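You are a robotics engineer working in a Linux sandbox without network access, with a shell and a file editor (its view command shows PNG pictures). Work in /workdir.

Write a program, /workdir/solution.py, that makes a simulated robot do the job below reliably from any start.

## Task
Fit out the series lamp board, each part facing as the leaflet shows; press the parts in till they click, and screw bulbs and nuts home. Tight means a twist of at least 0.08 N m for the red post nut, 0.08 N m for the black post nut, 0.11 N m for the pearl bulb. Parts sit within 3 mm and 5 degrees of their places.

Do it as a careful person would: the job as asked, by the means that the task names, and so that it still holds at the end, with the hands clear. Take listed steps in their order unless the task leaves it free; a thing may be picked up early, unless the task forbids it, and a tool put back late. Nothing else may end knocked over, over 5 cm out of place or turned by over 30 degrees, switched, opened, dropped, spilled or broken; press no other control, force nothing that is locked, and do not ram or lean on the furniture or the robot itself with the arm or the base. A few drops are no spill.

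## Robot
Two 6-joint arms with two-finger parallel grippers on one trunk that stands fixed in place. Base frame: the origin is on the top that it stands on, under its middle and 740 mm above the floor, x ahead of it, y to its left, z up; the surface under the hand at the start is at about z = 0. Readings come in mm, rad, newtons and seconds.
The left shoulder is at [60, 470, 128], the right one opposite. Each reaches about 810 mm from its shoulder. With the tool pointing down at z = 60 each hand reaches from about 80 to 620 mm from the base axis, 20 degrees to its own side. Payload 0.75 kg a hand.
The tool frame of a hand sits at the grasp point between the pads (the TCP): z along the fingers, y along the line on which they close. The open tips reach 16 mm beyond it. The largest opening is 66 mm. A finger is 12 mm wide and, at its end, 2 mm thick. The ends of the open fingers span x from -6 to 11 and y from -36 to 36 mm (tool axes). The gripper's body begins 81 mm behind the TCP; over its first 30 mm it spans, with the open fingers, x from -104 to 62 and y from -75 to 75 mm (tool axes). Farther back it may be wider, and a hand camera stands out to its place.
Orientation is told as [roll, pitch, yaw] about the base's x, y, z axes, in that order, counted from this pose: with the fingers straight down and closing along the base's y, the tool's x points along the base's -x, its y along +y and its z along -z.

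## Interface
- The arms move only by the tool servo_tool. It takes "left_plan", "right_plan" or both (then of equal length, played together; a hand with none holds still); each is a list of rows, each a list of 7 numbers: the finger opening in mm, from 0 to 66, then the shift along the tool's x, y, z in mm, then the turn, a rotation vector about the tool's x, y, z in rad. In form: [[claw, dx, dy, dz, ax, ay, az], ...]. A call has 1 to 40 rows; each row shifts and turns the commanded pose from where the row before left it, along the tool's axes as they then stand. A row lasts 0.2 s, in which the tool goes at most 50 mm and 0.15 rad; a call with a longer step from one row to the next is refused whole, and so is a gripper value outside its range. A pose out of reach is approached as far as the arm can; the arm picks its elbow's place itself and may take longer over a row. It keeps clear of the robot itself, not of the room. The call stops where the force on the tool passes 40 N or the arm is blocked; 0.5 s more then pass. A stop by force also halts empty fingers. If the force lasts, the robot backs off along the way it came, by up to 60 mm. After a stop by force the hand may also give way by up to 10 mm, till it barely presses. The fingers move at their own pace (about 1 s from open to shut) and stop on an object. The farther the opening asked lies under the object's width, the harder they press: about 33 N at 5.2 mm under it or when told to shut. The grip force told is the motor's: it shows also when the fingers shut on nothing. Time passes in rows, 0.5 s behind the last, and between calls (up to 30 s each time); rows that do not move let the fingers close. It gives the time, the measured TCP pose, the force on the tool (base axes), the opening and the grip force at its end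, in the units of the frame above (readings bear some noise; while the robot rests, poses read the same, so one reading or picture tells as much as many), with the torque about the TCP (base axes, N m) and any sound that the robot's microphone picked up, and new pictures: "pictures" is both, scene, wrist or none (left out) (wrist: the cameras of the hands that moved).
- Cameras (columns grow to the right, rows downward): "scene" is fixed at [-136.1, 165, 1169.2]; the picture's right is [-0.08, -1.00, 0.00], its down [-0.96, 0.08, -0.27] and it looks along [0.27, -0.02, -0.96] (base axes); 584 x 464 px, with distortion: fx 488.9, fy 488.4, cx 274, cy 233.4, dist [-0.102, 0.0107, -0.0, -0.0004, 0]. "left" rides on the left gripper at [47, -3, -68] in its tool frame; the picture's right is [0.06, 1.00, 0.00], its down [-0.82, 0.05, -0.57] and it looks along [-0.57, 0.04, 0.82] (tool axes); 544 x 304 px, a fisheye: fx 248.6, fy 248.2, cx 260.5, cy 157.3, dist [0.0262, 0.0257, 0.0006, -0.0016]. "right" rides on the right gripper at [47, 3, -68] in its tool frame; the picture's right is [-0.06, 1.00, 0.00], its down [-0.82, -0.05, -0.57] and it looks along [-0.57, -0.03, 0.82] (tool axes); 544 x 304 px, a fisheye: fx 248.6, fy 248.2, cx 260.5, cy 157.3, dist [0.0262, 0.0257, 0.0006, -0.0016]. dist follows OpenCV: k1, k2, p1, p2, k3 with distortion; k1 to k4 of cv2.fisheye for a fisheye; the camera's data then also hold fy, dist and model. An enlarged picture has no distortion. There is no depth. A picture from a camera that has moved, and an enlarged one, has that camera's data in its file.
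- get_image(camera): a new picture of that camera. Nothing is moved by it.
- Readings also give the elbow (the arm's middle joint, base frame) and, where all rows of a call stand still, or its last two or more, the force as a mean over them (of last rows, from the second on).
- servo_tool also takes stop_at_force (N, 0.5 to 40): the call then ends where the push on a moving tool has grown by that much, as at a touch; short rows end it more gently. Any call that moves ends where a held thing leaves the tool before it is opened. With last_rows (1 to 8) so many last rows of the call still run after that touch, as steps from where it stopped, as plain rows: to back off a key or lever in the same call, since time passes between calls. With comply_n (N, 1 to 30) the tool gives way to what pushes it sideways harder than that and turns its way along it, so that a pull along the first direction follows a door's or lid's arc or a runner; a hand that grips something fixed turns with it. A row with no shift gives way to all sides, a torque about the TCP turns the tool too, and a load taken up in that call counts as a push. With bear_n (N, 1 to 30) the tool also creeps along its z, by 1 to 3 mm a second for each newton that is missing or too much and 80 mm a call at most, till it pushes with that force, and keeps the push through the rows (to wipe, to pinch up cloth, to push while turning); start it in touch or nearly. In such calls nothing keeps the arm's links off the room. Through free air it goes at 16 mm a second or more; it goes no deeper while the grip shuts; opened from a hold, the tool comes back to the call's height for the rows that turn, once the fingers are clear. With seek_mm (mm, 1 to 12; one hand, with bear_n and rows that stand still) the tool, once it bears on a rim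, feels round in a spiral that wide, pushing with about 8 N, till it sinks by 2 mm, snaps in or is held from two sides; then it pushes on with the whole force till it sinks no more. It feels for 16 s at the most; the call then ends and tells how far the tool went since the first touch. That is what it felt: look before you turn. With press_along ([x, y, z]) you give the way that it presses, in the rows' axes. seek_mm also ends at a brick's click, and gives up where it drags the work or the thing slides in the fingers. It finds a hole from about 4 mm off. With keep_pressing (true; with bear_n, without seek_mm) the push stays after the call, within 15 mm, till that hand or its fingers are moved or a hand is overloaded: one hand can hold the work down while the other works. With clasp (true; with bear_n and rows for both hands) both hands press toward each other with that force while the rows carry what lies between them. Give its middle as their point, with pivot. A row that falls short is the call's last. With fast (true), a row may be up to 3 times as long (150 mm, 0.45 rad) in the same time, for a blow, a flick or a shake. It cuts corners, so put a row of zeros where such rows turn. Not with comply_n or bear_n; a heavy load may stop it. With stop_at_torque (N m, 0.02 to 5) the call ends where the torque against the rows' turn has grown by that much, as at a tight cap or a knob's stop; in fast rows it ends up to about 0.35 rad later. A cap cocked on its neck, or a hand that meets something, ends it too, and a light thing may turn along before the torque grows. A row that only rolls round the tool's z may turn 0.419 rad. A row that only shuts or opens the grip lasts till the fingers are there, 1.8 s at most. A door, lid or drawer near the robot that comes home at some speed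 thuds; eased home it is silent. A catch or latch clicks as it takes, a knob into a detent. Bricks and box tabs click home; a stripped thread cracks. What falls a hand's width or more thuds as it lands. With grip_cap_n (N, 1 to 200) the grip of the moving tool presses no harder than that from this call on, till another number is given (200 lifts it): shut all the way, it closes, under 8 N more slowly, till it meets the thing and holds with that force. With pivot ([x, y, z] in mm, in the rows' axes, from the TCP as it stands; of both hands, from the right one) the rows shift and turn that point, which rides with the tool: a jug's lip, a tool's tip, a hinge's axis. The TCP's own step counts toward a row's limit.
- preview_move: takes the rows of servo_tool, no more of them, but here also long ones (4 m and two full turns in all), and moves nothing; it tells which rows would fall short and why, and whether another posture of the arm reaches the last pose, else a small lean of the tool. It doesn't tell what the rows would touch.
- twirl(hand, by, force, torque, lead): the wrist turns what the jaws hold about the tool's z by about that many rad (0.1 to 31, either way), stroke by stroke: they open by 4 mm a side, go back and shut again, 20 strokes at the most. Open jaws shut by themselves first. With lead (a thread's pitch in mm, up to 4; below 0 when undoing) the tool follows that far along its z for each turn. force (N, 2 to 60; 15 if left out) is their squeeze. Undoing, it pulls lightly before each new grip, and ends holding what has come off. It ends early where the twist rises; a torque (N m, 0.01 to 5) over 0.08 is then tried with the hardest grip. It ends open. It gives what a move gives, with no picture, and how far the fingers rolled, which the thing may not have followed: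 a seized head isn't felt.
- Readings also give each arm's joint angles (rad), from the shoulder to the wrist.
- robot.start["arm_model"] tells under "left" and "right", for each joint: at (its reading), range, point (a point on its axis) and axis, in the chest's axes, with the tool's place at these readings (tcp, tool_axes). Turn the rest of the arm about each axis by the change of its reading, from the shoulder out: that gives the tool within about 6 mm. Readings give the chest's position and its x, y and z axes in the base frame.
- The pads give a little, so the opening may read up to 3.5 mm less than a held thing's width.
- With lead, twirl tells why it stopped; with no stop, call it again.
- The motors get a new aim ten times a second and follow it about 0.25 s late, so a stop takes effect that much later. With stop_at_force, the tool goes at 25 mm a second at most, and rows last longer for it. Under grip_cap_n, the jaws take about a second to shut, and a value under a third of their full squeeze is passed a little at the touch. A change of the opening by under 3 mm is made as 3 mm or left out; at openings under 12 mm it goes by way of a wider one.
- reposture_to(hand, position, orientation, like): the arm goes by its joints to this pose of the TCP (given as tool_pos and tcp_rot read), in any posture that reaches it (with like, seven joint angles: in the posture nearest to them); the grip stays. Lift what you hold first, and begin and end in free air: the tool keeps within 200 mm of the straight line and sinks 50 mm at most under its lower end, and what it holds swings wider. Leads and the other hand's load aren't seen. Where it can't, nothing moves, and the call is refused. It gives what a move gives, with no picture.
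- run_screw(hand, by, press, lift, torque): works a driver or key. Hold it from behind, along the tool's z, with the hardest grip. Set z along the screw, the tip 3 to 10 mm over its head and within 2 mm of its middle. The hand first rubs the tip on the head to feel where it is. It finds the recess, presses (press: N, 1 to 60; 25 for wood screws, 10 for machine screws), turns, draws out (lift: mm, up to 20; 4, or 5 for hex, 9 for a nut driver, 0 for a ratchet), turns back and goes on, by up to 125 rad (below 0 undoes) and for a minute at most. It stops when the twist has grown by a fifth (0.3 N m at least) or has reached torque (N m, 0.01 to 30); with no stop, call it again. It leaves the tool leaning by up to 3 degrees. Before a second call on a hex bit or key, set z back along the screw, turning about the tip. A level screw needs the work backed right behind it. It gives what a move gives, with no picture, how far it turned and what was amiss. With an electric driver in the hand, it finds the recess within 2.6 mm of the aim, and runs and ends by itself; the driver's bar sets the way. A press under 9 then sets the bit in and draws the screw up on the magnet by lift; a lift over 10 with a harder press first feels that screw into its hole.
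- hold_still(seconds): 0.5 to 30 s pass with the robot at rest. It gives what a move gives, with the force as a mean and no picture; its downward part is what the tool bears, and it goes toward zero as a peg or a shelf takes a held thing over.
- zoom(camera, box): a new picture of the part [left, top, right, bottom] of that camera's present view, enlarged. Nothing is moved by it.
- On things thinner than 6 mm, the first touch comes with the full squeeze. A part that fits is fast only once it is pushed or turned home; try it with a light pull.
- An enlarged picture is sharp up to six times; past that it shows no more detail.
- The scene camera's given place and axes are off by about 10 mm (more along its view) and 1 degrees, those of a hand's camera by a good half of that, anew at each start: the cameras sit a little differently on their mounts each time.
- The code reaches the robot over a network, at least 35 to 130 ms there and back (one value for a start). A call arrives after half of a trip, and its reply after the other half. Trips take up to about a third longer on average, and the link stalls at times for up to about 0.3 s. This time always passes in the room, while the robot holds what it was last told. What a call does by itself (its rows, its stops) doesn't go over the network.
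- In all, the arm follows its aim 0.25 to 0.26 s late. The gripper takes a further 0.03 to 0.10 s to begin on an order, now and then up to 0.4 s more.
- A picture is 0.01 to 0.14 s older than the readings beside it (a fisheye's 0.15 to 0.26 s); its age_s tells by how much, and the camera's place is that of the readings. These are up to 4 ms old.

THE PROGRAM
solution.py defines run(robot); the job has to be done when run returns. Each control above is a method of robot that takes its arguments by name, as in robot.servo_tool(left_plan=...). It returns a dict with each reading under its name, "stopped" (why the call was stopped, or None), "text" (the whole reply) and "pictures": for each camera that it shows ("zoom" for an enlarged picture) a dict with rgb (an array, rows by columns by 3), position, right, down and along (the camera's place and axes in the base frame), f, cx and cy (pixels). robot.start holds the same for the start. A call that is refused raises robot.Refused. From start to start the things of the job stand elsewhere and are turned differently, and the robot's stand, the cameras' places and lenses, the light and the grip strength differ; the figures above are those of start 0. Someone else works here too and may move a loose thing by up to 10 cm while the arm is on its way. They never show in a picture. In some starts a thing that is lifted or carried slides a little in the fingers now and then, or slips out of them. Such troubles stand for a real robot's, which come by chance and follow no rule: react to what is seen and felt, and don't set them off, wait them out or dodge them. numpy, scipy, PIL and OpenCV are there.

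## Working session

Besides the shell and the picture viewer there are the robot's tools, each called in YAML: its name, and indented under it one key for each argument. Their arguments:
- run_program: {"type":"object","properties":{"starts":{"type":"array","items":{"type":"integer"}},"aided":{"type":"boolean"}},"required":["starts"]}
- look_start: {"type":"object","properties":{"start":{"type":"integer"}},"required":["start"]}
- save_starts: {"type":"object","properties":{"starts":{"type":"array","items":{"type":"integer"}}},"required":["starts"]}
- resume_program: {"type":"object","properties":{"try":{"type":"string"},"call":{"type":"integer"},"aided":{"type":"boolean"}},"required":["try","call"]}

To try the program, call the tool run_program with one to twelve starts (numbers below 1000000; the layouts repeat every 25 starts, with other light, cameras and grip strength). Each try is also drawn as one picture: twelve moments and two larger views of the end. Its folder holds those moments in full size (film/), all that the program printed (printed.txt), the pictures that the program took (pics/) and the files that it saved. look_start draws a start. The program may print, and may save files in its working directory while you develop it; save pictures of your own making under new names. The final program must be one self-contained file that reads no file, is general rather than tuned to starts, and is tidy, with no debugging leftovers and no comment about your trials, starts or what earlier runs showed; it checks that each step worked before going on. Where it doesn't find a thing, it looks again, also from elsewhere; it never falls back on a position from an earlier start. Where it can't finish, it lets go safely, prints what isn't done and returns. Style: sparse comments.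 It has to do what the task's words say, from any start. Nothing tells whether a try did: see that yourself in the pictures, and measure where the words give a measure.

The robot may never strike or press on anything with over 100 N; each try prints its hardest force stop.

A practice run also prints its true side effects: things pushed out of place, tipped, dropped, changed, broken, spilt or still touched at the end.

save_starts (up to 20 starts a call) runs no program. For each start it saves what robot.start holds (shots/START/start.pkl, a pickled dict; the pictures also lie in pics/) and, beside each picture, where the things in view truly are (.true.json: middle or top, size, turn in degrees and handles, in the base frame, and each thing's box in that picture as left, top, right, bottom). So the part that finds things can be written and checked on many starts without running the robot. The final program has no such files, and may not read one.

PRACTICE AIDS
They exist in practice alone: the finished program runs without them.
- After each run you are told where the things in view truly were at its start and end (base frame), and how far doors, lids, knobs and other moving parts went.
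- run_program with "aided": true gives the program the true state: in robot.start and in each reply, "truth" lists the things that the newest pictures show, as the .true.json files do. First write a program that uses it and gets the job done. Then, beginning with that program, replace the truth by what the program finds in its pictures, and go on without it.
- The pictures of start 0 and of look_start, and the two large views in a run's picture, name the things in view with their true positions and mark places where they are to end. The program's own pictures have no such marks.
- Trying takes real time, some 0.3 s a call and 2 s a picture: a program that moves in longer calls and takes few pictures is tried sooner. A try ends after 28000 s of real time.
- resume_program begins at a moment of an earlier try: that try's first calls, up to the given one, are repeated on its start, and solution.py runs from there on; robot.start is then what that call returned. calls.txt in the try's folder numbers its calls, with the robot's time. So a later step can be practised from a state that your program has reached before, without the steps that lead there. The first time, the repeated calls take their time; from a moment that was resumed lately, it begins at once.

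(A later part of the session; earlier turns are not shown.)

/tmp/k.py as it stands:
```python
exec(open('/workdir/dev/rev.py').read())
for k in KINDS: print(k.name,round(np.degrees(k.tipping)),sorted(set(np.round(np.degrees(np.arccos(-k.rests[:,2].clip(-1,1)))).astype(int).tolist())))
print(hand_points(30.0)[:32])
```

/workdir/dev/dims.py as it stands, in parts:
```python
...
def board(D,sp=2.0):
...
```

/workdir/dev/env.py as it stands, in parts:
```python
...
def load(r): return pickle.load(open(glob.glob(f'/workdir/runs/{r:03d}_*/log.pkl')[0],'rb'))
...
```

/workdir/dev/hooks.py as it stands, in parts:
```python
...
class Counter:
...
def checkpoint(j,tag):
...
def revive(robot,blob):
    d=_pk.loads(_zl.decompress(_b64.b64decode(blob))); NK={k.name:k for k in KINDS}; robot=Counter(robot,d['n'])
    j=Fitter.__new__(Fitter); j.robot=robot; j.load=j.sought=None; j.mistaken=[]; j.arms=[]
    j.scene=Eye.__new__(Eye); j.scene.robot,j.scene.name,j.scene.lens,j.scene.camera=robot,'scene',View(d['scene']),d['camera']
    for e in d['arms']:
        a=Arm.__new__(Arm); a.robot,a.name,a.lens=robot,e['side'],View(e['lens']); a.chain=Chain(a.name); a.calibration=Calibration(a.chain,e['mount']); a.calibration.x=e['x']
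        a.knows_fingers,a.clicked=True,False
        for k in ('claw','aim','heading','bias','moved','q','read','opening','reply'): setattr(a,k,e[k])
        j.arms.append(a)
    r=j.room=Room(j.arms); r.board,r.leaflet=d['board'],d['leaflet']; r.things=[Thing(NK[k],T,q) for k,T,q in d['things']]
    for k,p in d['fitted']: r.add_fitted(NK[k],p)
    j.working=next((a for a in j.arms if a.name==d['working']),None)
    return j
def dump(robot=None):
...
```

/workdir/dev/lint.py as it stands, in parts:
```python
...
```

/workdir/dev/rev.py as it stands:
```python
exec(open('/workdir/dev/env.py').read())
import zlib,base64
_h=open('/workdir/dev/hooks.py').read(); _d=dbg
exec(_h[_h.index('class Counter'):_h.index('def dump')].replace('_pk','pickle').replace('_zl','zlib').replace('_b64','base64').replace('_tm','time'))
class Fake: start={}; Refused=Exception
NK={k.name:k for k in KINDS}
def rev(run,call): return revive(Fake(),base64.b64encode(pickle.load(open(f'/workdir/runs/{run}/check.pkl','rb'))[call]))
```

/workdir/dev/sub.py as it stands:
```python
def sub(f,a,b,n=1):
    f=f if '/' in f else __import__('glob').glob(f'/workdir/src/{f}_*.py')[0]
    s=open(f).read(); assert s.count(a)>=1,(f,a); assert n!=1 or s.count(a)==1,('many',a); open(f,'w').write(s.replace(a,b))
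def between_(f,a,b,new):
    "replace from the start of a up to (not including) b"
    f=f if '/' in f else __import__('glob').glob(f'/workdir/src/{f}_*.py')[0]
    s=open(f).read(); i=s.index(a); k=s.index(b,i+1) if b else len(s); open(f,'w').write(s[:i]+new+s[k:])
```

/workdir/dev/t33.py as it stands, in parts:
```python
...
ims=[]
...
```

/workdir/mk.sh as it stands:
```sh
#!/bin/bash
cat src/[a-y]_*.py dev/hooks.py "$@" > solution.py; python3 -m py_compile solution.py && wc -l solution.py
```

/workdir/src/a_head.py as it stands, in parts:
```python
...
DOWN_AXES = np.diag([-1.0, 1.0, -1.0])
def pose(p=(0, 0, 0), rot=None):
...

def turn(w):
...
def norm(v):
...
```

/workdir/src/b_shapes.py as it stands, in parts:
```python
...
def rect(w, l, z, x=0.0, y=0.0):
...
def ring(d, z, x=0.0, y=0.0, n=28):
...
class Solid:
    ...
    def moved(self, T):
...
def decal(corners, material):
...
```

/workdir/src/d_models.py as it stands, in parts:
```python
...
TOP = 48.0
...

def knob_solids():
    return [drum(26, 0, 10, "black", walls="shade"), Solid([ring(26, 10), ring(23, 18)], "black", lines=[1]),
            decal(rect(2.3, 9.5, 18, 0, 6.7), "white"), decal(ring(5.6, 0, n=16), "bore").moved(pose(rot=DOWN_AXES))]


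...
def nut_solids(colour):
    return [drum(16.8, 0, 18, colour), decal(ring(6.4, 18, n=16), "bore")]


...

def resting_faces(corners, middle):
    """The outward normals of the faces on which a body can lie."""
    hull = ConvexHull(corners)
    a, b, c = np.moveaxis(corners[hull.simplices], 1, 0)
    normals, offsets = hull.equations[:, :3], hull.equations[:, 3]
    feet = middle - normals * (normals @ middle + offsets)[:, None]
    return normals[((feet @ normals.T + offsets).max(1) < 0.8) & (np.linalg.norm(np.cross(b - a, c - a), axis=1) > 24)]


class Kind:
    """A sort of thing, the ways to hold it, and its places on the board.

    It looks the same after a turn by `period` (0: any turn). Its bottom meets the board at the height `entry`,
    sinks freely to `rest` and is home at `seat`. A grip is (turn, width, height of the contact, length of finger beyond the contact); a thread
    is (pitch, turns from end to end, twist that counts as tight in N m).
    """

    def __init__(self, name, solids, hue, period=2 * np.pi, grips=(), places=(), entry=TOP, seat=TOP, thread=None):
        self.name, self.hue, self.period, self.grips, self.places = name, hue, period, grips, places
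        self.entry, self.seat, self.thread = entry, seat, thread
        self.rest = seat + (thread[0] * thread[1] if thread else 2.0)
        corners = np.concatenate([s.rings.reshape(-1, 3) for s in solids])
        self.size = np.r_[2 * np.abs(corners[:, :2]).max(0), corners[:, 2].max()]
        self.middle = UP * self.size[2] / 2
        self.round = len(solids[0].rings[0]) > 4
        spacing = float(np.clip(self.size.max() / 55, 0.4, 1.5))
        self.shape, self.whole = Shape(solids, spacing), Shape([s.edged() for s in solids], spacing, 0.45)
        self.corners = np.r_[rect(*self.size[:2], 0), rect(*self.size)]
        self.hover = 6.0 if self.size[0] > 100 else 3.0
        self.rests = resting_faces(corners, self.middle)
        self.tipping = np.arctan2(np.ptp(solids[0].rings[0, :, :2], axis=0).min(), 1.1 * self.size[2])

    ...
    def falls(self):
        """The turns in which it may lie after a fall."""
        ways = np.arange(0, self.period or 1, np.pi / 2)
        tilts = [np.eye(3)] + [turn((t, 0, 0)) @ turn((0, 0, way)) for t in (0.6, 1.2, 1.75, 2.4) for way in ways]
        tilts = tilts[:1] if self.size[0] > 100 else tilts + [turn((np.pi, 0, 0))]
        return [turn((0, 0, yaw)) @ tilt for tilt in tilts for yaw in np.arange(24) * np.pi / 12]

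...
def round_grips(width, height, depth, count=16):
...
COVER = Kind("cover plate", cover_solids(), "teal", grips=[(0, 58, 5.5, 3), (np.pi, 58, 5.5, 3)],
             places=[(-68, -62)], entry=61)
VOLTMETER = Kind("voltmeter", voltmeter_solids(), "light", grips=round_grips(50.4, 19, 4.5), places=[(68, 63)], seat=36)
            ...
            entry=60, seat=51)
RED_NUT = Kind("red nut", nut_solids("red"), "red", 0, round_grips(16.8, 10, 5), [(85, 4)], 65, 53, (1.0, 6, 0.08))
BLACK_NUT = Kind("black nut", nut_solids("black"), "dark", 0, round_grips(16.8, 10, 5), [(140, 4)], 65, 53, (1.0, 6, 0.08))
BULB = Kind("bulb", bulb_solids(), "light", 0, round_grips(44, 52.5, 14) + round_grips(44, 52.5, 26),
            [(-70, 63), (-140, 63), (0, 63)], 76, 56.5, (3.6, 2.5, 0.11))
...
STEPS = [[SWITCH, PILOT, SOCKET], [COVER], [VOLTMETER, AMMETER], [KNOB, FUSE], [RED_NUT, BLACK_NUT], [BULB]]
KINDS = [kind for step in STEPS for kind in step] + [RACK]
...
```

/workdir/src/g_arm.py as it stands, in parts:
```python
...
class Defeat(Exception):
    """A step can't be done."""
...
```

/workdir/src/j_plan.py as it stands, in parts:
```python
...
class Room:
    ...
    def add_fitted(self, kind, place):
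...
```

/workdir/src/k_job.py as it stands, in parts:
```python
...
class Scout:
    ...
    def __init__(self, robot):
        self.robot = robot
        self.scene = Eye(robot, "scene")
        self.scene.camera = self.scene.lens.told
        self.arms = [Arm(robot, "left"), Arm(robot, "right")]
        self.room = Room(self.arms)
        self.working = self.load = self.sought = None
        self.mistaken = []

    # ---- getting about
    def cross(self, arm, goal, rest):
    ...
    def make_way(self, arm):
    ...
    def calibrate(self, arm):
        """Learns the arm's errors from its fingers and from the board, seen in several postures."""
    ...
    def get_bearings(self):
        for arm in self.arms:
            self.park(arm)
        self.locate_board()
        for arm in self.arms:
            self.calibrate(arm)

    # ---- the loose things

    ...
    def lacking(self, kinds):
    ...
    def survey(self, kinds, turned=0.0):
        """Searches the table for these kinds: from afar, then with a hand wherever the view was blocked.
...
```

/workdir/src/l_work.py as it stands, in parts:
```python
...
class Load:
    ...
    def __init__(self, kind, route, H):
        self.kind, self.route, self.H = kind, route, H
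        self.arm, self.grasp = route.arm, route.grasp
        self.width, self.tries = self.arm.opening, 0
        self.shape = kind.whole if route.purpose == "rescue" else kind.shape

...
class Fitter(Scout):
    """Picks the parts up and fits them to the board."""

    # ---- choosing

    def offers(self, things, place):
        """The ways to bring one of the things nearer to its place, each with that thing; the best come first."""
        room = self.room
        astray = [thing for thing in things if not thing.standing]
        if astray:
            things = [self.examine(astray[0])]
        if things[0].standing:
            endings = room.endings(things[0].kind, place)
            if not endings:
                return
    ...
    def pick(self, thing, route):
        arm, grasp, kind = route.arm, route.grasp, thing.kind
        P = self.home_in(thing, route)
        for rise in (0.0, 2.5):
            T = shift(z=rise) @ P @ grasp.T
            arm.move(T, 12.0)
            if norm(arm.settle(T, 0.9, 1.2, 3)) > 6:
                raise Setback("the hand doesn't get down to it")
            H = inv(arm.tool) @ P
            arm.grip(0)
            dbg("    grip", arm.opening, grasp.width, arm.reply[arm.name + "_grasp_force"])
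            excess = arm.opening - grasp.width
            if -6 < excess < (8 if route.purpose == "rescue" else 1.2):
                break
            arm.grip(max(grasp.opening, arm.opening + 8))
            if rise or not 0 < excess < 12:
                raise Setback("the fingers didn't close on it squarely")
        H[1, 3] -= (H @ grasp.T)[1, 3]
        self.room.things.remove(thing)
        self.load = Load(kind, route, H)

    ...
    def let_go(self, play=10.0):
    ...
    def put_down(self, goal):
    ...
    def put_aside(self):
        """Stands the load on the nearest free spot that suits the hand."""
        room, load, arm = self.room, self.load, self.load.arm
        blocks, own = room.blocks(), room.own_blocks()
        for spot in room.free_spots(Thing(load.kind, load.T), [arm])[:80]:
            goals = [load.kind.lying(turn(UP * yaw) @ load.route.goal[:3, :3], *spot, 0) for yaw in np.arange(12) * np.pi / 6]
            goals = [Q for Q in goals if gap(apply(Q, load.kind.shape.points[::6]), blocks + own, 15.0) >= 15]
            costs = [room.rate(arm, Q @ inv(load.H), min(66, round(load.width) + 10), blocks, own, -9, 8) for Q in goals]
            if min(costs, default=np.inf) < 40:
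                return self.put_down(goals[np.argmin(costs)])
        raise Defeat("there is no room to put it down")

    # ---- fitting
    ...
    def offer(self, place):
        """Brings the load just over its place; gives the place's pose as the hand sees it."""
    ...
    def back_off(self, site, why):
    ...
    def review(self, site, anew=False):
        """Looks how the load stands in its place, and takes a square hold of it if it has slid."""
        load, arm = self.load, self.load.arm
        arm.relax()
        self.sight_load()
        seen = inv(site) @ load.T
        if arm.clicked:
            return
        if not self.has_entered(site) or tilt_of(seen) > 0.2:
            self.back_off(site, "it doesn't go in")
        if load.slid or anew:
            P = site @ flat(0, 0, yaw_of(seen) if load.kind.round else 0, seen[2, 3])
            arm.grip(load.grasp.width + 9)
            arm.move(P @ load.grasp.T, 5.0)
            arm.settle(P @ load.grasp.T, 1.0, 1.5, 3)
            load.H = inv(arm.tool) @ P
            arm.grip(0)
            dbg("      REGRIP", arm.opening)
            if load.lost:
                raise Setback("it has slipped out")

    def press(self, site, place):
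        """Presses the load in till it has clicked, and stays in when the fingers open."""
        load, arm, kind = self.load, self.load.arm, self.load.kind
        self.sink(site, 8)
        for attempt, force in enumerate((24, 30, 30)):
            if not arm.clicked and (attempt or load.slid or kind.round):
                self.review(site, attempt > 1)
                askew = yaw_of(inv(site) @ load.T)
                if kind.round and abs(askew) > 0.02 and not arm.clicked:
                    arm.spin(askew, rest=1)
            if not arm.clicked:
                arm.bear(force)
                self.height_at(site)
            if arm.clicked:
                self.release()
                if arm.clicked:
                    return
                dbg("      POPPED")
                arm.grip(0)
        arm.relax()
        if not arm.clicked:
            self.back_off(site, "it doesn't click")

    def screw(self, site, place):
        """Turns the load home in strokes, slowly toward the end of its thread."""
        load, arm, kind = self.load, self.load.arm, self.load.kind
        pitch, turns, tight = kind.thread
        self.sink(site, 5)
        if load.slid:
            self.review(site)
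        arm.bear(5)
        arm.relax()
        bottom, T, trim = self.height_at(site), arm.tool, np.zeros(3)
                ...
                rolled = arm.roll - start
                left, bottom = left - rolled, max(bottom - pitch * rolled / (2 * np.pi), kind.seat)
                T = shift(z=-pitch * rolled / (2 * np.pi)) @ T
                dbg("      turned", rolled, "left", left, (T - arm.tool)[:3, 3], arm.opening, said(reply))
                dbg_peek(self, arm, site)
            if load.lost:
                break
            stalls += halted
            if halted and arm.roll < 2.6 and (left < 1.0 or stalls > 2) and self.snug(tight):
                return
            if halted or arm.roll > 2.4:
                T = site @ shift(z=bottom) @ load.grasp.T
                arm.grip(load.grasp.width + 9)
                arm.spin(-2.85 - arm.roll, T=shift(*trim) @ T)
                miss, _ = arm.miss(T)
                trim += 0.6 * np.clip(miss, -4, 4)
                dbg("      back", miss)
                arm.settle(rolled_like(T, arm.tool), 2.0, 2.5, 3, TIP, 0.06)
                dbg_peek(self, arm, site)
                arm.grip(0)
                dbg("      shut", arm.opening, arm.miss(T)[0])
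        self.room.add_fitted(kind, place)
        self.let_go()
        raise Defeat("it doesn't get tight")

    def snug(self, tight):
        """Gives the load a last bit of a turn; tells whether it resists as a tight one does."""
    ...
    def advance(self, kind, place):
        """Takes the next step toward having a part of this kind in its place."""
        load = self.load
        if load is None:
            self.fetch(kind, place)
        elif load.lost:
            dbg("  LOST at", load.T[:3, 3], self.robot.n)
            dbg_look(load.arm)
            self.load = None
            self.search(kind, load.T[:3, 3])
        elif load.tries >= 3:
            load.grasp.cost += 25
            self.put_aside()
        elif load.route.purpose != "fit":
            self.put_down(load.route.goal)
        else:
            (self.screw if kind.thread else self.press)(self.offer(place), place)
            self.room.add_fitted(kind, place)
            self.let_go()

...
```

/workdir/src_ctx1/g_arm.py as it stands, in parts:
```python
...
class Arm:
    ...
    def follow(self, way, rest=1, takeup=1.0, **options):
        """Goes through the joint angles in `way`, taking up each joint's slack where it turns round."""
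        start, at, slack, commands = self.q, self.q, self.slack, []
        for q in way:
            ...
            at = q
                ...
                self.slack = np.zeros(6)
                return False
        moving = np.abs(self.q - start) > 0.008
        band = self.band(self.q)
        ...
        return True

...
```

resume_program:
  try: "027_start7"
  call: 157

```text
start 7: the program ran to its end; ended at 766 s after 212 calls; force stops 0; side effects: none; picture: runs/028_start7/film.png
truly, at the start (base frame, mm): series lamp board middle [322.0, -70.0, 38.0], turned -88.0 degrees; switch module middle [159.0, 18.0, 14.0], turned -52.0 degrees; switch module middle [82.0, 311.0, 14.0], turned -108.0 degrees; switch module middle [530.0, 218.0, 14.0], turned 168.0 degrees; pilot lamp module middle [48.0, 115.0, 13.0], turned -77.0 degrees; three-pin module middle [407.0, 179.0, 12.0], turned 67.0 degrees; cover plate middle [251.0, 295.0, 5.0], turned -177.0 degrees; round voltmeter middle [310.0, -341.0, 13.0], turned -99.0 degrees; square ammeter middle [499.0, -454.0, 13.0], turned 76.0 degrees; fuse carrier middle [472.0, 54.0, 15.0], turned 96.0 degrees; fuse carrier middle [152.0, -85.0, 15.0], turned 75.0 degrees; pointer knob middle [335.0, -481.0, 9.0], turned 159.0 degrees; red post nut middle [259.0, -507.0, 9.0], turned -138.0 degrees; black post nut middle [166.0, -261.0, 9.0], turned 117.0 degrees; pearl bulb middle [484.0, -251.0, 38.0], turned 176.0 degrees; pearl bulb middle [188.0, -549.0, 38.0], turned -162.0 degrees
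truly, at the end (base frame, mm): series lamp board middle [323.0, -71.0, 38.0], turned -88.0 degrees; switch module middle [159.0, 18.0, 14.0], turned -52.0 degrees; switch module middle [82.0, 311.0, 14.0], turned -108.0 degrees; switch module middle [527.0, 228.0, 13.0], turned 84.0 degrees; pilot lamp module middle [56.0, 114.0, 13.0], turned 157.0 degrees; three-pin module middle [369.0, 220.0, 12.0], turned 169.0 degrees; cover plate middle [251.0, 295.0, 5.0], turned -177.0 degrees; round voltmeter middle [310.0, -341.0, 13.0], turned -99.0 degrees; square ammeter middle [499.0, -454.0, 13.0], turned 76.0 degrees; fuse carrier middle [472.0, 54.0, 15.0], turned 96.0 degrees; fuse carrier middle [136.0, -99.0, 9.0], turned 134.0 degrees; pointer knob middle [328.0, -91.0, 57.0], turned -88.0 degrees; red post nut middle [330.0, -156.0, 62.0], turned -52.0 degrees; black post nut middle [332.0, -211.0, 62.0], turned 173.0 degrees; pearl bulb middle [484.0, -251.0, 38.0], turned 176.0 degrees; pearl bulb middle [188.0, -549.0, 38.0], turned -162.0 degrees
setbacks 2
real 605 in calls 353
```

resume_program:
  try: "027_start7"
  call: 90

```text
start 7: the program ran to its end; ended at 688 s after 254 calls; force stops 0; side effects: none; picture: runs/029_start7/film.png
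truly, at the start (base frame, mm): series lamp board middle [322.0, -70.0, 38.0], turned -88.0 degrees; switch module middle [159.0, 18.0, 14.0], turned -52.0 degrees; switch module middle [82.0, 311.0, 14.0], turned -108.0 degrees; switch module middle [530.0, 218.0, 14.0], turned 168.0 degrees; pilot lamp module middle [48.0, 115.0, 13.0], turned -77.0 degrees; three-pin module middle [407.0, 179.0, 12.0], turned 67.0 degrees; cover plate middle [251.0, 295.0, 5.0], turned -177.0 degrees; round voltmeter middle [310.0, -341.0, 13.0], turned -99.0 degrees; square ammeter middle [499.0, -454.0, 13.0], turned 76.0 degrees; fuse carrier middle [472.0, 54.0, 15.0], turned 96.0 degrees; fuse carrier middle [152.0, -85.0, 15.0], turned 75.0 degrees; pointer knob middle [335.0, -481.0, 9.0], turned 159.0 degrees; red post nut middle [259.0, -507.0, 9.0], turned -138.0 degrees; black post nut middle [166.0, -261.0, 9.0], turned 117.0 degrees; pearl bulb middle [484.0, -251.0, 38.0], turned 176.0 degrees; pearl bulb middle [188.0, -549.0, 38.0], turned -162.0 degrees
truly, at the end (base frame, mm): series lamp board middle [322.0, -70.0, 38.0], turned -88.0 degrees; switch module middle [255.0, 63.0, 51.0], turned -88.0 degrees; switch module middle [258.0, 7.0, 51.0], turned -88.0 degrees; switch module middle [256.0, 35.0, 51.0], turned -88.0 degrees; pilot lamp module middle [259.0, -22.0, 50.0], turned 93.0 degrees; three-pin module middle [407.0, 179.0, 12.0], turned 67.0 degrees; cover plate middle [251.0, 295.0, 5.0], turned -177.0 degrees; round voltmeter middle [310.0, -341.0, 13.0], turned -99.0 degrees; square ammeter middle [499.0, -454.0, 13.0], turned 76.0 degrees; fuse carrier middle [324.0, -10.0, 66.0], turned 92.0 degrees; fuse carrier middle [321.0, 65.0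, 66.0], turned -88.0 degrees; pointer knob middle [335.0, -481.0, 9.0], turned 159.0 degrees; red post nut middle [259.0, -507.0, 9.0], turned -138.0 degrees; black post nut middle [166.0, -261.0, 9.0], turned 117.0 degrees; pearl bulb middle [484.0, -251.0, 38.0], turned 176.0 degrees; pearl bulb middle [188.0, -549.0, 38.0], turned -162.0 degrees
setbacks 3
real 718 in calls 524
```

```bash
cd /workdir && for r in 028 029; do grep -E "^==|route|SETBACK|seen|near|grip|held|down|HALT|LOST|snug|HEARD" runs/${r}_start7/dbg.txt | cut -c1-170; echo; done
```

```text
== knob (20, 4) call 157 clock 0
  route right fit [340.97 -87.28] 6.36 lean 0 w 26 d 4 at [ 348.36 -475.02] 0.00 end tilt 0.00 0.00
    seen right knob 0.38 [ 361.15 -443.04   18.03] 108.98 tilt 179.83
  SETBACK it isn't where it was
    seen right knob 0.54 [ 360.43 -442.56   18.03] -75.10 tilt 179.83
  route right rescue [ 110.99 -200.02] 247.05 lean 0.70 w 26 d 4 at [ 360.43 -442.56] -75.10 end tilt 90.00 0.87
    near 3 0.52 [ 1.05 -0.88 -0.89  0.54 -0.    0.1 ]
    grip 24.50 26 33.10
    held 4 0.63 0.63 [-1.13  0.23 -0.43  0.36 -0.19 -0.49]
    down [ 111.98 -199.09   13.16] 0.18 89.36
    seen right black nut 0.65 [ 176.06 -190.43    0.  ] 140.31 tilt 0.00
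    seen right knob 0.71 [ 112.27 -198.85   12.97] 91.07 tilt 90.00
    seen right black nut 0.67 [ 176.25 -190.41    0.  ] 139.71 tilt 0.00
    seen right knob 0.65 [ 112.28 -198.87   12.97] -88.60 tilt 90.00
  route right rescue [ 100.   -198.76] 60.96 lean -0.80 w 26 d 4 at [ 112.28 -198.87] -88.60 end tilt 7.92 0.63
    near 9 0.67 [ 0.26 -0.36 -0.51 -0.17  0.34 -0.18]
    grip 24.50 26 32.90
    held 10 0.70 0.70 [-0.81  0.21 -0.84 -0.6   0.3   0.53]
    down [ 100.08 -198.85    0.33] -1.40 7.65
    seen right knob 0.81 [ 100.89 -200.73    0.  ] 146.18 tilt 0.00
    seen right knob 0.42 [ 153.64 -104.52   20.14] 143.68 tilt 127.99
  route right fit [340.97 -87.28] 6.69 lean 0 w 26 d 4 at [ 100.89 -200.73] 146.18 end tilt 0.00 0.00
    near 16 0.61 [ 0.2  -0.3   0.36  0.07 -0.14 -0.08]
    grip 24.80 26 32.60
    held 17 0.77 0.77 [-0.02  0.23 -1.   -0.05  0.09 -0.24]
    held 19 0.62 0.62 [ 0.04  0.   -0.09  0.03  0.12  0.06]
      HEARD snap 506.10
== red nut (85, 4) call 230 clock 509.20
  route right fit [ 343.03 -152.25] 0.52 lean 0 w 16.80 d 5 at [ 270.58 -503.88] 0.00 end tilt 0.00 0.00
    near 22 0.47 [ 0.04 -0.11 -0.34  0.31  0.07 -0.  ]
    grip 15.60 16.80 32.50
    held 23 0.41 0.41 [-1.22  0.18  1.34 -0.   -1.29  0.  ]
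      snug 0.11
      snug 0.14
      snug 0.11
      snug 0.15
      snug 0.18
      snug 0.13
      snug 0.14
      snug 0.14
      snug 0.16
      snug 0.15
      snug 0.20
      snug 0.21
      snug 0.23
      snug 0.29
== black nut (140, 4) call 302 clock 642.40
  route right fit [ 344.78 -207.22] 0.09 lean 0 w 16.80 d 5 at [ 177.62 -253.82] 0.00 end tilt 0.00 0.00
  SETBACK it isn't where it was
  route right fit [ 344.78 -207.22] 0.04 lean 0 w 16.80 d 5 at [ 176.25 -190.41] 139.71 end tilt 0.00 0.00
    near 29 0.52 [ 0.17  0.42  0.45  0.38 -0.39 -0.  ]
    grip 15.60 16.80 33.10
    held 30 0.74 0.74 [-0.51  0.18  0.39  0.24 -0.27  0.  ]
      snug 0.12
      snug 0.10
      snug 0.15
      snug 0.12
      snug 0.16
      snug 0.14
      snug 0.18
      snug 0.16
      snug 0.16
      snug 0.24
      snug 0.26
== end call 369 clock 765.60

== switch module (-135, -62) call 90 clock 0
  route left fit [270.08  65.54] 2.34 lean 0 w 40 d 4.00 at [173.47  21.31] -52.13 end tilt 0.00 0.00
    near 2 0.76 [ 0.39  0.01 -0.23 -0.22 -0.14 -0.02]
    grip 38.80 40 33.20
    held 3 0.63 0.63 [-0.48  0.36 -0.15  0.17  0.22 -0.09]
      HEARD snap 252.20
== switch module (-107, -62) call 114 clock 255.40
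  route left fit [270.97  37.55] 16.42 lean -0.20 w 40 d 4.00 at [542.54 215.81] 0.00 end tilt 0.00 0.20
    seen left switch module 0.66 [541.47 215.    15.32] 84.02 tilt 102.01
  SETBACK it isn't where it was
    seen left switch module 0.77 [541.42 216.15  15.32] 83.77 tilt 102.01
  route left rescue [458.   278.85] 82.78 lean 0.70 w 40 d 4.00 at [541.42 216.15] 83.77 end tilt 9.55 0.91
    near 8 0.75 [-1.92 -0.06 -1.57 -0.16  1.86 -0.46]
    grip 44.90 40 32.40
    held 9 0.74 0.74 [-0.71  0.53  0.41 -1.93 -0.7  -0.46]
    down [459.08 278.85   1.37] -0.23 8.98
    seen left switch module 0.78 [456.45 278.06   0.  ] -152.07 tilt 0.00
  route left fit [270.97  37.55] 5.56 lean 0 w 40 d 4.00 at [456.45 278.06] -152.07 end tilt 0.00 0.00
    near 15 0.71 [ 0.21  0.28 -0.77 -0.12  0.06 -0.18]
    grip 38.80 40 32.60
    held 16 0.61 0.61 [-0.35  0.4  -1.04  0.26  0.27 -0.32]
      HEARD snap 348.20
== switch module (-79, -62) call 166 clock 351.40
  route left fit [271.86   9.57] 28.41 lean 0.20 w 40 d 4.00 at [ 99.74 315.12] -108.78 end tilt 0.00 0.20
    near 20 0.75 [ 0.11 -0.25 -0.73 -0.1  -0.18 -0.09]
    grip 38.80 40 32.90
    held 21 0.65 0.65 [-0.89  0.37 -0.3   0.19  0.4   0.14]
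      HEARD snap 394.70
== pilot lamp module (-51, -62) call 195 clock 397.90
  route left fit [272.75 -18.42] 18.47 lean -0.20 w 40 d 4.00 at [ 60.91 121.27] 0.00 end tilt 0.00 0.20
    seen left pilot lamp module 0.60 [ 58.81 123.06  15.32] -23.38 tilt 102.01
  SETBACK it isn't where it was
    seen left pilot lamp module 0.70 [ 60.51 123.1   13.  ] -29.47 tilt 90.01
  route right rescue [  60. -120.] 48.88 lean -0.90 w 40 d 4.00 at [ 60.51 123.1 ] -29.47 end tilt 0.00 0.67
    near 26 0.55 [  2.16   0.01  -1.22   0.26 -10.44   0.02]
    grip 38.80 40 33.40
    held 27 0.53 0.64 [-0.43  0.26  2.76 -0.18 -9.17  0.78]
    down [  59.85 -117.56   -0.24] -0.45 0.78
    seen right pilot lamp module 0.85 [  59.5  -118.02    0.  ] 179.47 tilt 0.00
    seen right pilot lamp module 0.47 [-38.13  29.74  13.  ] -74.97 tilt 90.00
  route right fit [272.75 -18.42] 18.58 lean -0.20 w 40 d 4.00 at [  59.5  -118.02] 179.47 end tilt 0.00 0.20
    near 33 0.72 [ 0.03 -0.38  0.14 -0.02 -0.21  0.03]
    grip 44.50 40 33.20
    grip 38.80 40 33.00
    held 34 0.63 0.63 [-1.1   0.21  0.16  0.23  0.79  0.37]
      HEARD snap 499.70
== fuse carrier (-135, 4) call 254 clock 502.90
  route left fit [336.04  67.64] 4.40 lean 0 w 36 d 4.00 at [166.94 -79.24] 0.00 end tilt 0.00 0.00
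    seen left fuse carrier 0.58 [160.35 -86.67  10.97] -46.84 tilt 98.71
  SETBACK it isn't where it was
    seen right fuse carrier 0.70 [160.03 -84.45  10.97] -47.04 tilt 98.71
  route right rescue [159.22 -81.35] 86.56 lean 0.70 w 36 d 4.00 at [160.03 -84.45] -47.04 end tilt 6.24 0.91
    near 39 0.63 [ 0.45  0.5  -1.32  0.1  -0.07  0.05]
    grip 44.50 36 33.40
    grip 35.40 36 32.90
    held 40 0.27 0.66 [ 2.01  0.12  1.96 -2.   -7.07  3.65]
    down [160.52 -79.2    1.9 ] 1.31 5.33
    seen right fuse carrier 0.80 [159.84 -80.29   0.  ] 150.67 tilt 0.00
  route left fit [336.04  67.64] 4.78 lean 0 w 14 d 4.00 at [159.84 -80.29] 150.67 end tilt 0.00 0.00
    near 46 0.86 [ 0.13  0.83 -0.19  0.36  0.09 -0.1 ]
    grip 12.90 14 33.30
    held 47 0.64 0.64 [-0.98  0.47 -2.53  0.04  0.33 -0.2 ]
      HEARD snap 631.00
== fuse carrier (-60, 4) call 315 clock 634.40
  route left fit [338.43  -7.32] 14.09 lean -0.20 w 14 d 4.00 at [487.49  54.99] 95.72 end tilt 0.00 0.20
    seen left fuse carrier 0.52 [546.62  41.56   0.  ] -89.83 tilt 0.00
    near 51 0.81 [ 0.08 -0.66 -0.12  0.05 -0.1   0.13]
    grip 12.90 14 33.30
    held 52 0.70 0.70 [-0.59  0.34 -0.22  0.1  -0.01 -0.31]
      bear 8 [5.9, -8.7, 8.8] clock: 672.8 | the left tool went since the first touch: [0.1, 0.2, -3.2] | stopped in row 8 (left hand): it sank and bears again, or is hel
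    held 54 0.65 0.65 [ 0.13  0.05  0.2   0.03  0.54 -0.17]
      HEARD snap 678.30
== end call 344 clock 688.50
```

```bash
cd /workdir && cat > /tmp/ed.py <<'EOF'
exec(open('/workdir/dev/sub.py').read())
sub('d','''    return normals[((feet @ normals.T + offsets).max(1) < 0.8) & (np.linalg.norm(np.cross(b - a, c - a), axis=1) > 24)]
''','''    area = np.linalg.norm(np.cross(b - a, c - a), axis=1)
    width = area / np.linalg.norm([b - a, c - b, a - c], axis=2).max(0)
    return normals[((feet @ normals.T + offsets).max(1) < 0.8) & (area > 24) & (width > 1.7)]
''')
sub('d','''    It looks the same after a turn by `period` (0: any turn). Its bottom meets the board at the height `entry`,
    sinks freely to `rest` and is home at `seat`. A grip is (turn, width, height of the contact, length of finger beyond the contact); a thread
    is (pitch, turns from end to end, twist that counts as tight in N m).
    """

    def __init__(self, name, solids, hue, period=2 * np.pi, grips=(), places=(), entry=TOP, seat=TOP, thread=None):
        self.name, self.hue, self.period, self.grips, self.places = name, hue, period, grips, places
        self.entry, self.seat, self.thread = entry, seat, thread
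''','''    It looks the same after a turn by `period` (0: any turn), and no tilt beyond `upset` has to be told apart.
    Its bottom meets the board at the height `entry`, sinks freely to `rest` and is home at `seat`.
    A grip is (turn, width, height of the contact, length of finger beyond the contact);
    a thread is (pitch, turns from end to end, twist that counts as tight in N m).
    """

    def __init__(self, name, solids, hue, period=2 * np.pi, grips=(), places=(), entry=TOP, seat=TOP, thread=None,
                 upset=np.pi):
        self.name, self.hue, self.period, self.grips, self.places = name, hue, period, grips, places
        self.entry, self.seat, self.thread, self.upset = entry, seat, thread, upset
''')
between_('d','        tilts = [np.eye(3)] +','        return [turn((0, 0, yaw)) @ tilt','''        tilts = [turn((t, 0, 0)) @ turn((0, 0, way)) for t in (0, 0.6, 1.2, 1.7, 2.4, np.pi) if t <= self.upset
                 for way in (ways if 0 < t < np.pi else ways[:1])]
''')
sub('d','places=[(-68, -62)], entry=61)','places=[(-68, -62)], entry=61, upset=0)')
sub('d','''RED_NUT = Kind("red nut", nut_solids("red"), "red", 0, round_grips(16.8, 10, 5), [(85, 4)], 65, 53, (1.0, 6, 0.08))
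BLACK_NUT = Kind("black nut", nut_solids("black"), "dark", 0, round_grips(16.8, 10, 5), [(140, 4)], 65, 53, (1.0, 6, 0.08))
''','''RED_NUT, BLACK_NUT = (Kind(colour + " nut", nut_solids(colour), hue, 0, round_grips(16.8, 10, 5), [(x, 4)], 65, 53,
                           (1.0, 6, 0.08), upset=1.7) for colour, hue, x in (("red", "red", 85), ("black", "dark", 140)))
''')
sub('d','''decal(rect(2.3, 9.5, 18, 0, 6.7), "white"), decal(ring(5.6, 0, n=16), "bore").moved(pose(rot=DOWN_AXES))]''','''decal(rect(2.3, 9.5, 18, 0, 6.7), "white"), bore_below(5.6)]''')
sub('d','decal(ring(6.4, 18, n=16), "bore")]','decal(ring(6.4, 18, n=16), "bore"), bore_below(6.4)]')
sub('d','def knob_solids():','''def bore_below(d):
    return decal(ring(d, 0, n=16), "bore").moved(pose(rot=DOWN_AXES))


def knob_solids():''')
sub('l','(8 if route.purpose == "rescue" else 1.2)','(11 if route.purpose == "rescue" else 1.2)')
sub('l','''        self.width, self.tries = self.arm.opening, 0
''','''        self.width, self.tries, self.origin = self.arm.opening, 0, self.T
''')
sub('l','''        """Stands the load on the nearest free spot that suits the hand."""''','''        """Stands the load on the nearest free spot that suits the hand, or else where it was taken from."""''')
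sub('l','''        raise Defeat("there is no room to put it down")
''','''        self.put_down(load.origin)
''')
sub('l','def press(self, site, place):','def press(self, site):')
sub('l','def screw(self, site, place):','def screw(self, site):')
sub('l','''            if halted and arm.roll < 2.6 and (left < 1.0 or stalls > 2) and self.snug(tight):
                return
''','''            if halted and arm.roll < 2.6 and (left < 1.0 or stalls > 2) and self.snug(tight):
                return True
''')
sub('l','''        self.room.add_fitted(kind, place)
        self.let_go()
        raise Defeat("it doesn't get tight")
''','''        return False
''')
sub('l','''        """Turns the load home in strokes, slowly toward the end of its thread."""''','''        """Turns the load home in strokes, slowly toward the end of its thread; tells whether it got tight."""''')
sub('l','''                if arm.clicked:
                    return
                dbg("      POPPED")''','''                if arm.clicked:
                    return True
                dbg("      POPPED")''')
sub('l','''            self.back_off(site, "it doesn't click")
''','''            self.back_off(site, "it doesn't click")
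        return True
''')
between_('l','''            (self.screw if kind.thread else self.press)''',None,'''            home = (self.screw if kind.thread else self.press)(self.offer(place))
            self.room.add_fitted(kind, place)
            if not home:
                self.undone[kind, place] = "it doesn't get tight"
            self.let_go()

    def persist(self, step, done, tries):
        """Repeats a step, whatever goes wrong in it, till its aim is reached; tells whether it is."""
        for _ in range(tries):
            if done():
                break
            try:
                step()
            except (Setback, self.robot.Refused, ValueError, cv2.error) as setback:
                dbg("  SETBACK", setback, dbg_trace(setback))
        return done()

    def fit_part(self, kind, place):
        self.sought, self.mistaken, self.room.shunned = kind, [], []
        self.undone.pop((kind, place), None)
        try:
            if kind is COVER and any(other in STEPS[0] for other, _ in self.undone):
                raise Defeat("a module is missing under it")
            if not self.persist(lambda: self.advance(kind, place), lambda: (kind, place) in self.room.fitted, 40):
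                raise Defeat("it fails again and again")
        except Defeat as defeat:
            dbg("  DEFEAT", defeat)
            self.undone[kind, place] = str(defeat)
        self.persist(self.put_aside, lambda: not self.load or self.load.lost, 3)
        self.load = None

    def fit_all(self):
        """Fits the parts in the leaflet's order; those that fail get a second turn at the end."""
        for kind, place in 2 * [(kind, place) for kind in KINDS for place in kind.places]:
            if (kind, place) not in self.room.fitted and dbg_wanted(self, kind, place):
                self.fit_part(kind, place)

    def work(self):
        if self.persist(self.get_bearings, lambda: self.has_bearings, 3):
            dbg_checkpoint(self, "survey")
            self.persist(lambda: self.survey(KINDS), lambda: not self.lacking(KINDS), 2)
            self.fit_all()
        else:
            print("Nothing is done: the board is nowhere to be seen.")
        self.persist(lambda: self.make_way(None), lambda: self.working is None, 3)
        for (kind, place), why in self.undone.items():
            print(f"Not done: the {kind.name} at {place} on the board: {why}.")


def run(robot):
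    Fitter(robot).work()
''')
sub('l','''    """Picks the parts up and fits them to the board."""
''','''    """Picks the parts up and fits them to the board."""

    def __init__(self, robot):
        super().__init__(robot)
        self.undone = {}
''')
sub('k','        self.mistaken = []\n','        self.mistaken, self.has_bearings = [], False\n')
sub('k','''            self.calibrate(arm)
''','''            self.calibrate(arm)
        self.has_bearings = self.room.board is not None
''')
sub('/workdir/dev/hooks.py','j.mistaken=[];','j.mistaken=[]; j.undone={}; j.has_bearings=True;')
EOF
python3 /tmp/ed.py; cat >> dev/hooks.py <<'EOF'

def dbg_trace(e):
    import traceback
    return '' if isinstance(e,Setback) else 'ERROR '+traceback.format_exc()[-900:]
def dbg_checkpoint(j,tag): checkpoint(j,tag)
def dbg_wanted(j,kind,place):
    if ONLY and kind not in ONLY: return False
    checkpoint(j,f'{kind.name} {place}'); return True
EOF
cat > dev/e11.py <<'EOF'
ONLY=None
LIMIT=12
BLOBS=[]
class Abort(BaseException): pass
_dbg=dbg; _n=[0]
def dbg(*a):
    _dbg(*a)
    if a[0]=='  SETBACK':
        _n[0]+=1
        if _n[0]>=LIMIT: raise Abort()
    if a[0]=='  DEFEAT': print('defeat',a[1])
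def run(robot):
    global ONLY
    j=None
    try:
        if BLOBS:
            _,blob,ONLY=min(BLOBS,key=lambda b:norm(np.array(b[0])-np.r_[robot.start['left_tool_pos'],robot.start['right_tool_pos']]))
            j=revive(robot,blob); ONLY=ONLY and eval(ONLY)
        else: j=Fitter(Counter(robot))
        j.work(); checkpoint(j,'end')
    except Abort: print('aborted')
    finally: print('setbacks',_n[0]); dump(j and j.robot)
EOF
python3 dev/lint.py; ./mk.sh dev/e11.py; python3 dev/t33.py 30 49 54 55; python3 /tmp/k.py | head -12
```

```text
undefined set()
unknown attrs {'self.PRIOR'}
unused {'run'}
2418 solution.py
30 pilot lamp module 2.4 [(0.64, [72.0, 118.0, 13.0], 102, 0)]
49 red nut 1.3 [(0.58, [287.0, -499.0, 9.0], 2, 0)]
54 black nut 4.8 [(0.56, [176.0, -191.0, 9.0], 3, 0), (0.38, [274.0, -249.0, 60.0], 40, 48), (0.33, [161.0, -118.0, 12.0], 59, 0)]
55 black nut 1.2 [(0.56, [177.0, -191.0, 9.0], 2, 0)]
switch module 32 [0, 61, 72, 102, 108, 117, 118, 121, 129, 173, 174]
pilot lamp module 34 [0, 61, 72, 102, 108, 118, 121, 136, 180]
three-pin module 52 [0, 61, 72, 102, 108, 118, 121, 180]
cover plate 41 [0, 90, 180]
voltmeter 56 [0, 71, 90, 177, 178, 179, 180]
ammeter 53 [0, 67, 90, 179, 180]
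knob 53 [0, 90, 180]
fuse carrier 21 [0, 58, 73, 90, 99, 111, 180]
red nut 40 [90]
black nut 40 [90]
bulb 15 [0, 79, 80]
rack 66 [0, 90, 180]
```

```bash
cd /workdir && cat > /tmp/ed.py <<'EOF'
exec(open('/workdir/dev/sub.py').read())
sub('d','''def resting_faces(corners, middle):
    """The outward normals of the faces on which a body can lie."""
''','''def resting_faces(solids, middle):
    """The outward normals of the faces on which a body can lie."""
    corners = np.concatenate([s.rings.reshape(-1, 3) for s in solids if np.ptp(s.rings[..., 2]) > 1])
''')
sub('d','resting_faces(corners, self.middle)','resting_faces(solids, self.middle)')
EOF
python3 /tmp/ed.py; python3 /tmp/k.py | head -12; ./mk.sh dev/e11.py
```

```text
switch module 32 [0, 61, 72, 102, 108, 117, 118, 121, 129, 174]
pilot lamp module 34 [0, 61, 72, 102, 108, 118, 121, 136, 180]
three-pin module 52 [0, 61, 72, 102, 108, 118, 121, 180]
cover plate 41 [0, 90, 180]
voltmeter 56 [0, 71, 90, 180]
ammeter 53 [0, 67, 90, 180]
knob 53 [0, 90, 180]
fuse carrier 21 [0, 58, 73, 90, 99, 111, 180]
red nut 40 [0, 90, 180]
black nut 40 [0, 90, 180]
bulb 15 [0, 79, 80]
rack 66 [0, 90, 180]
2419 solution.py
```

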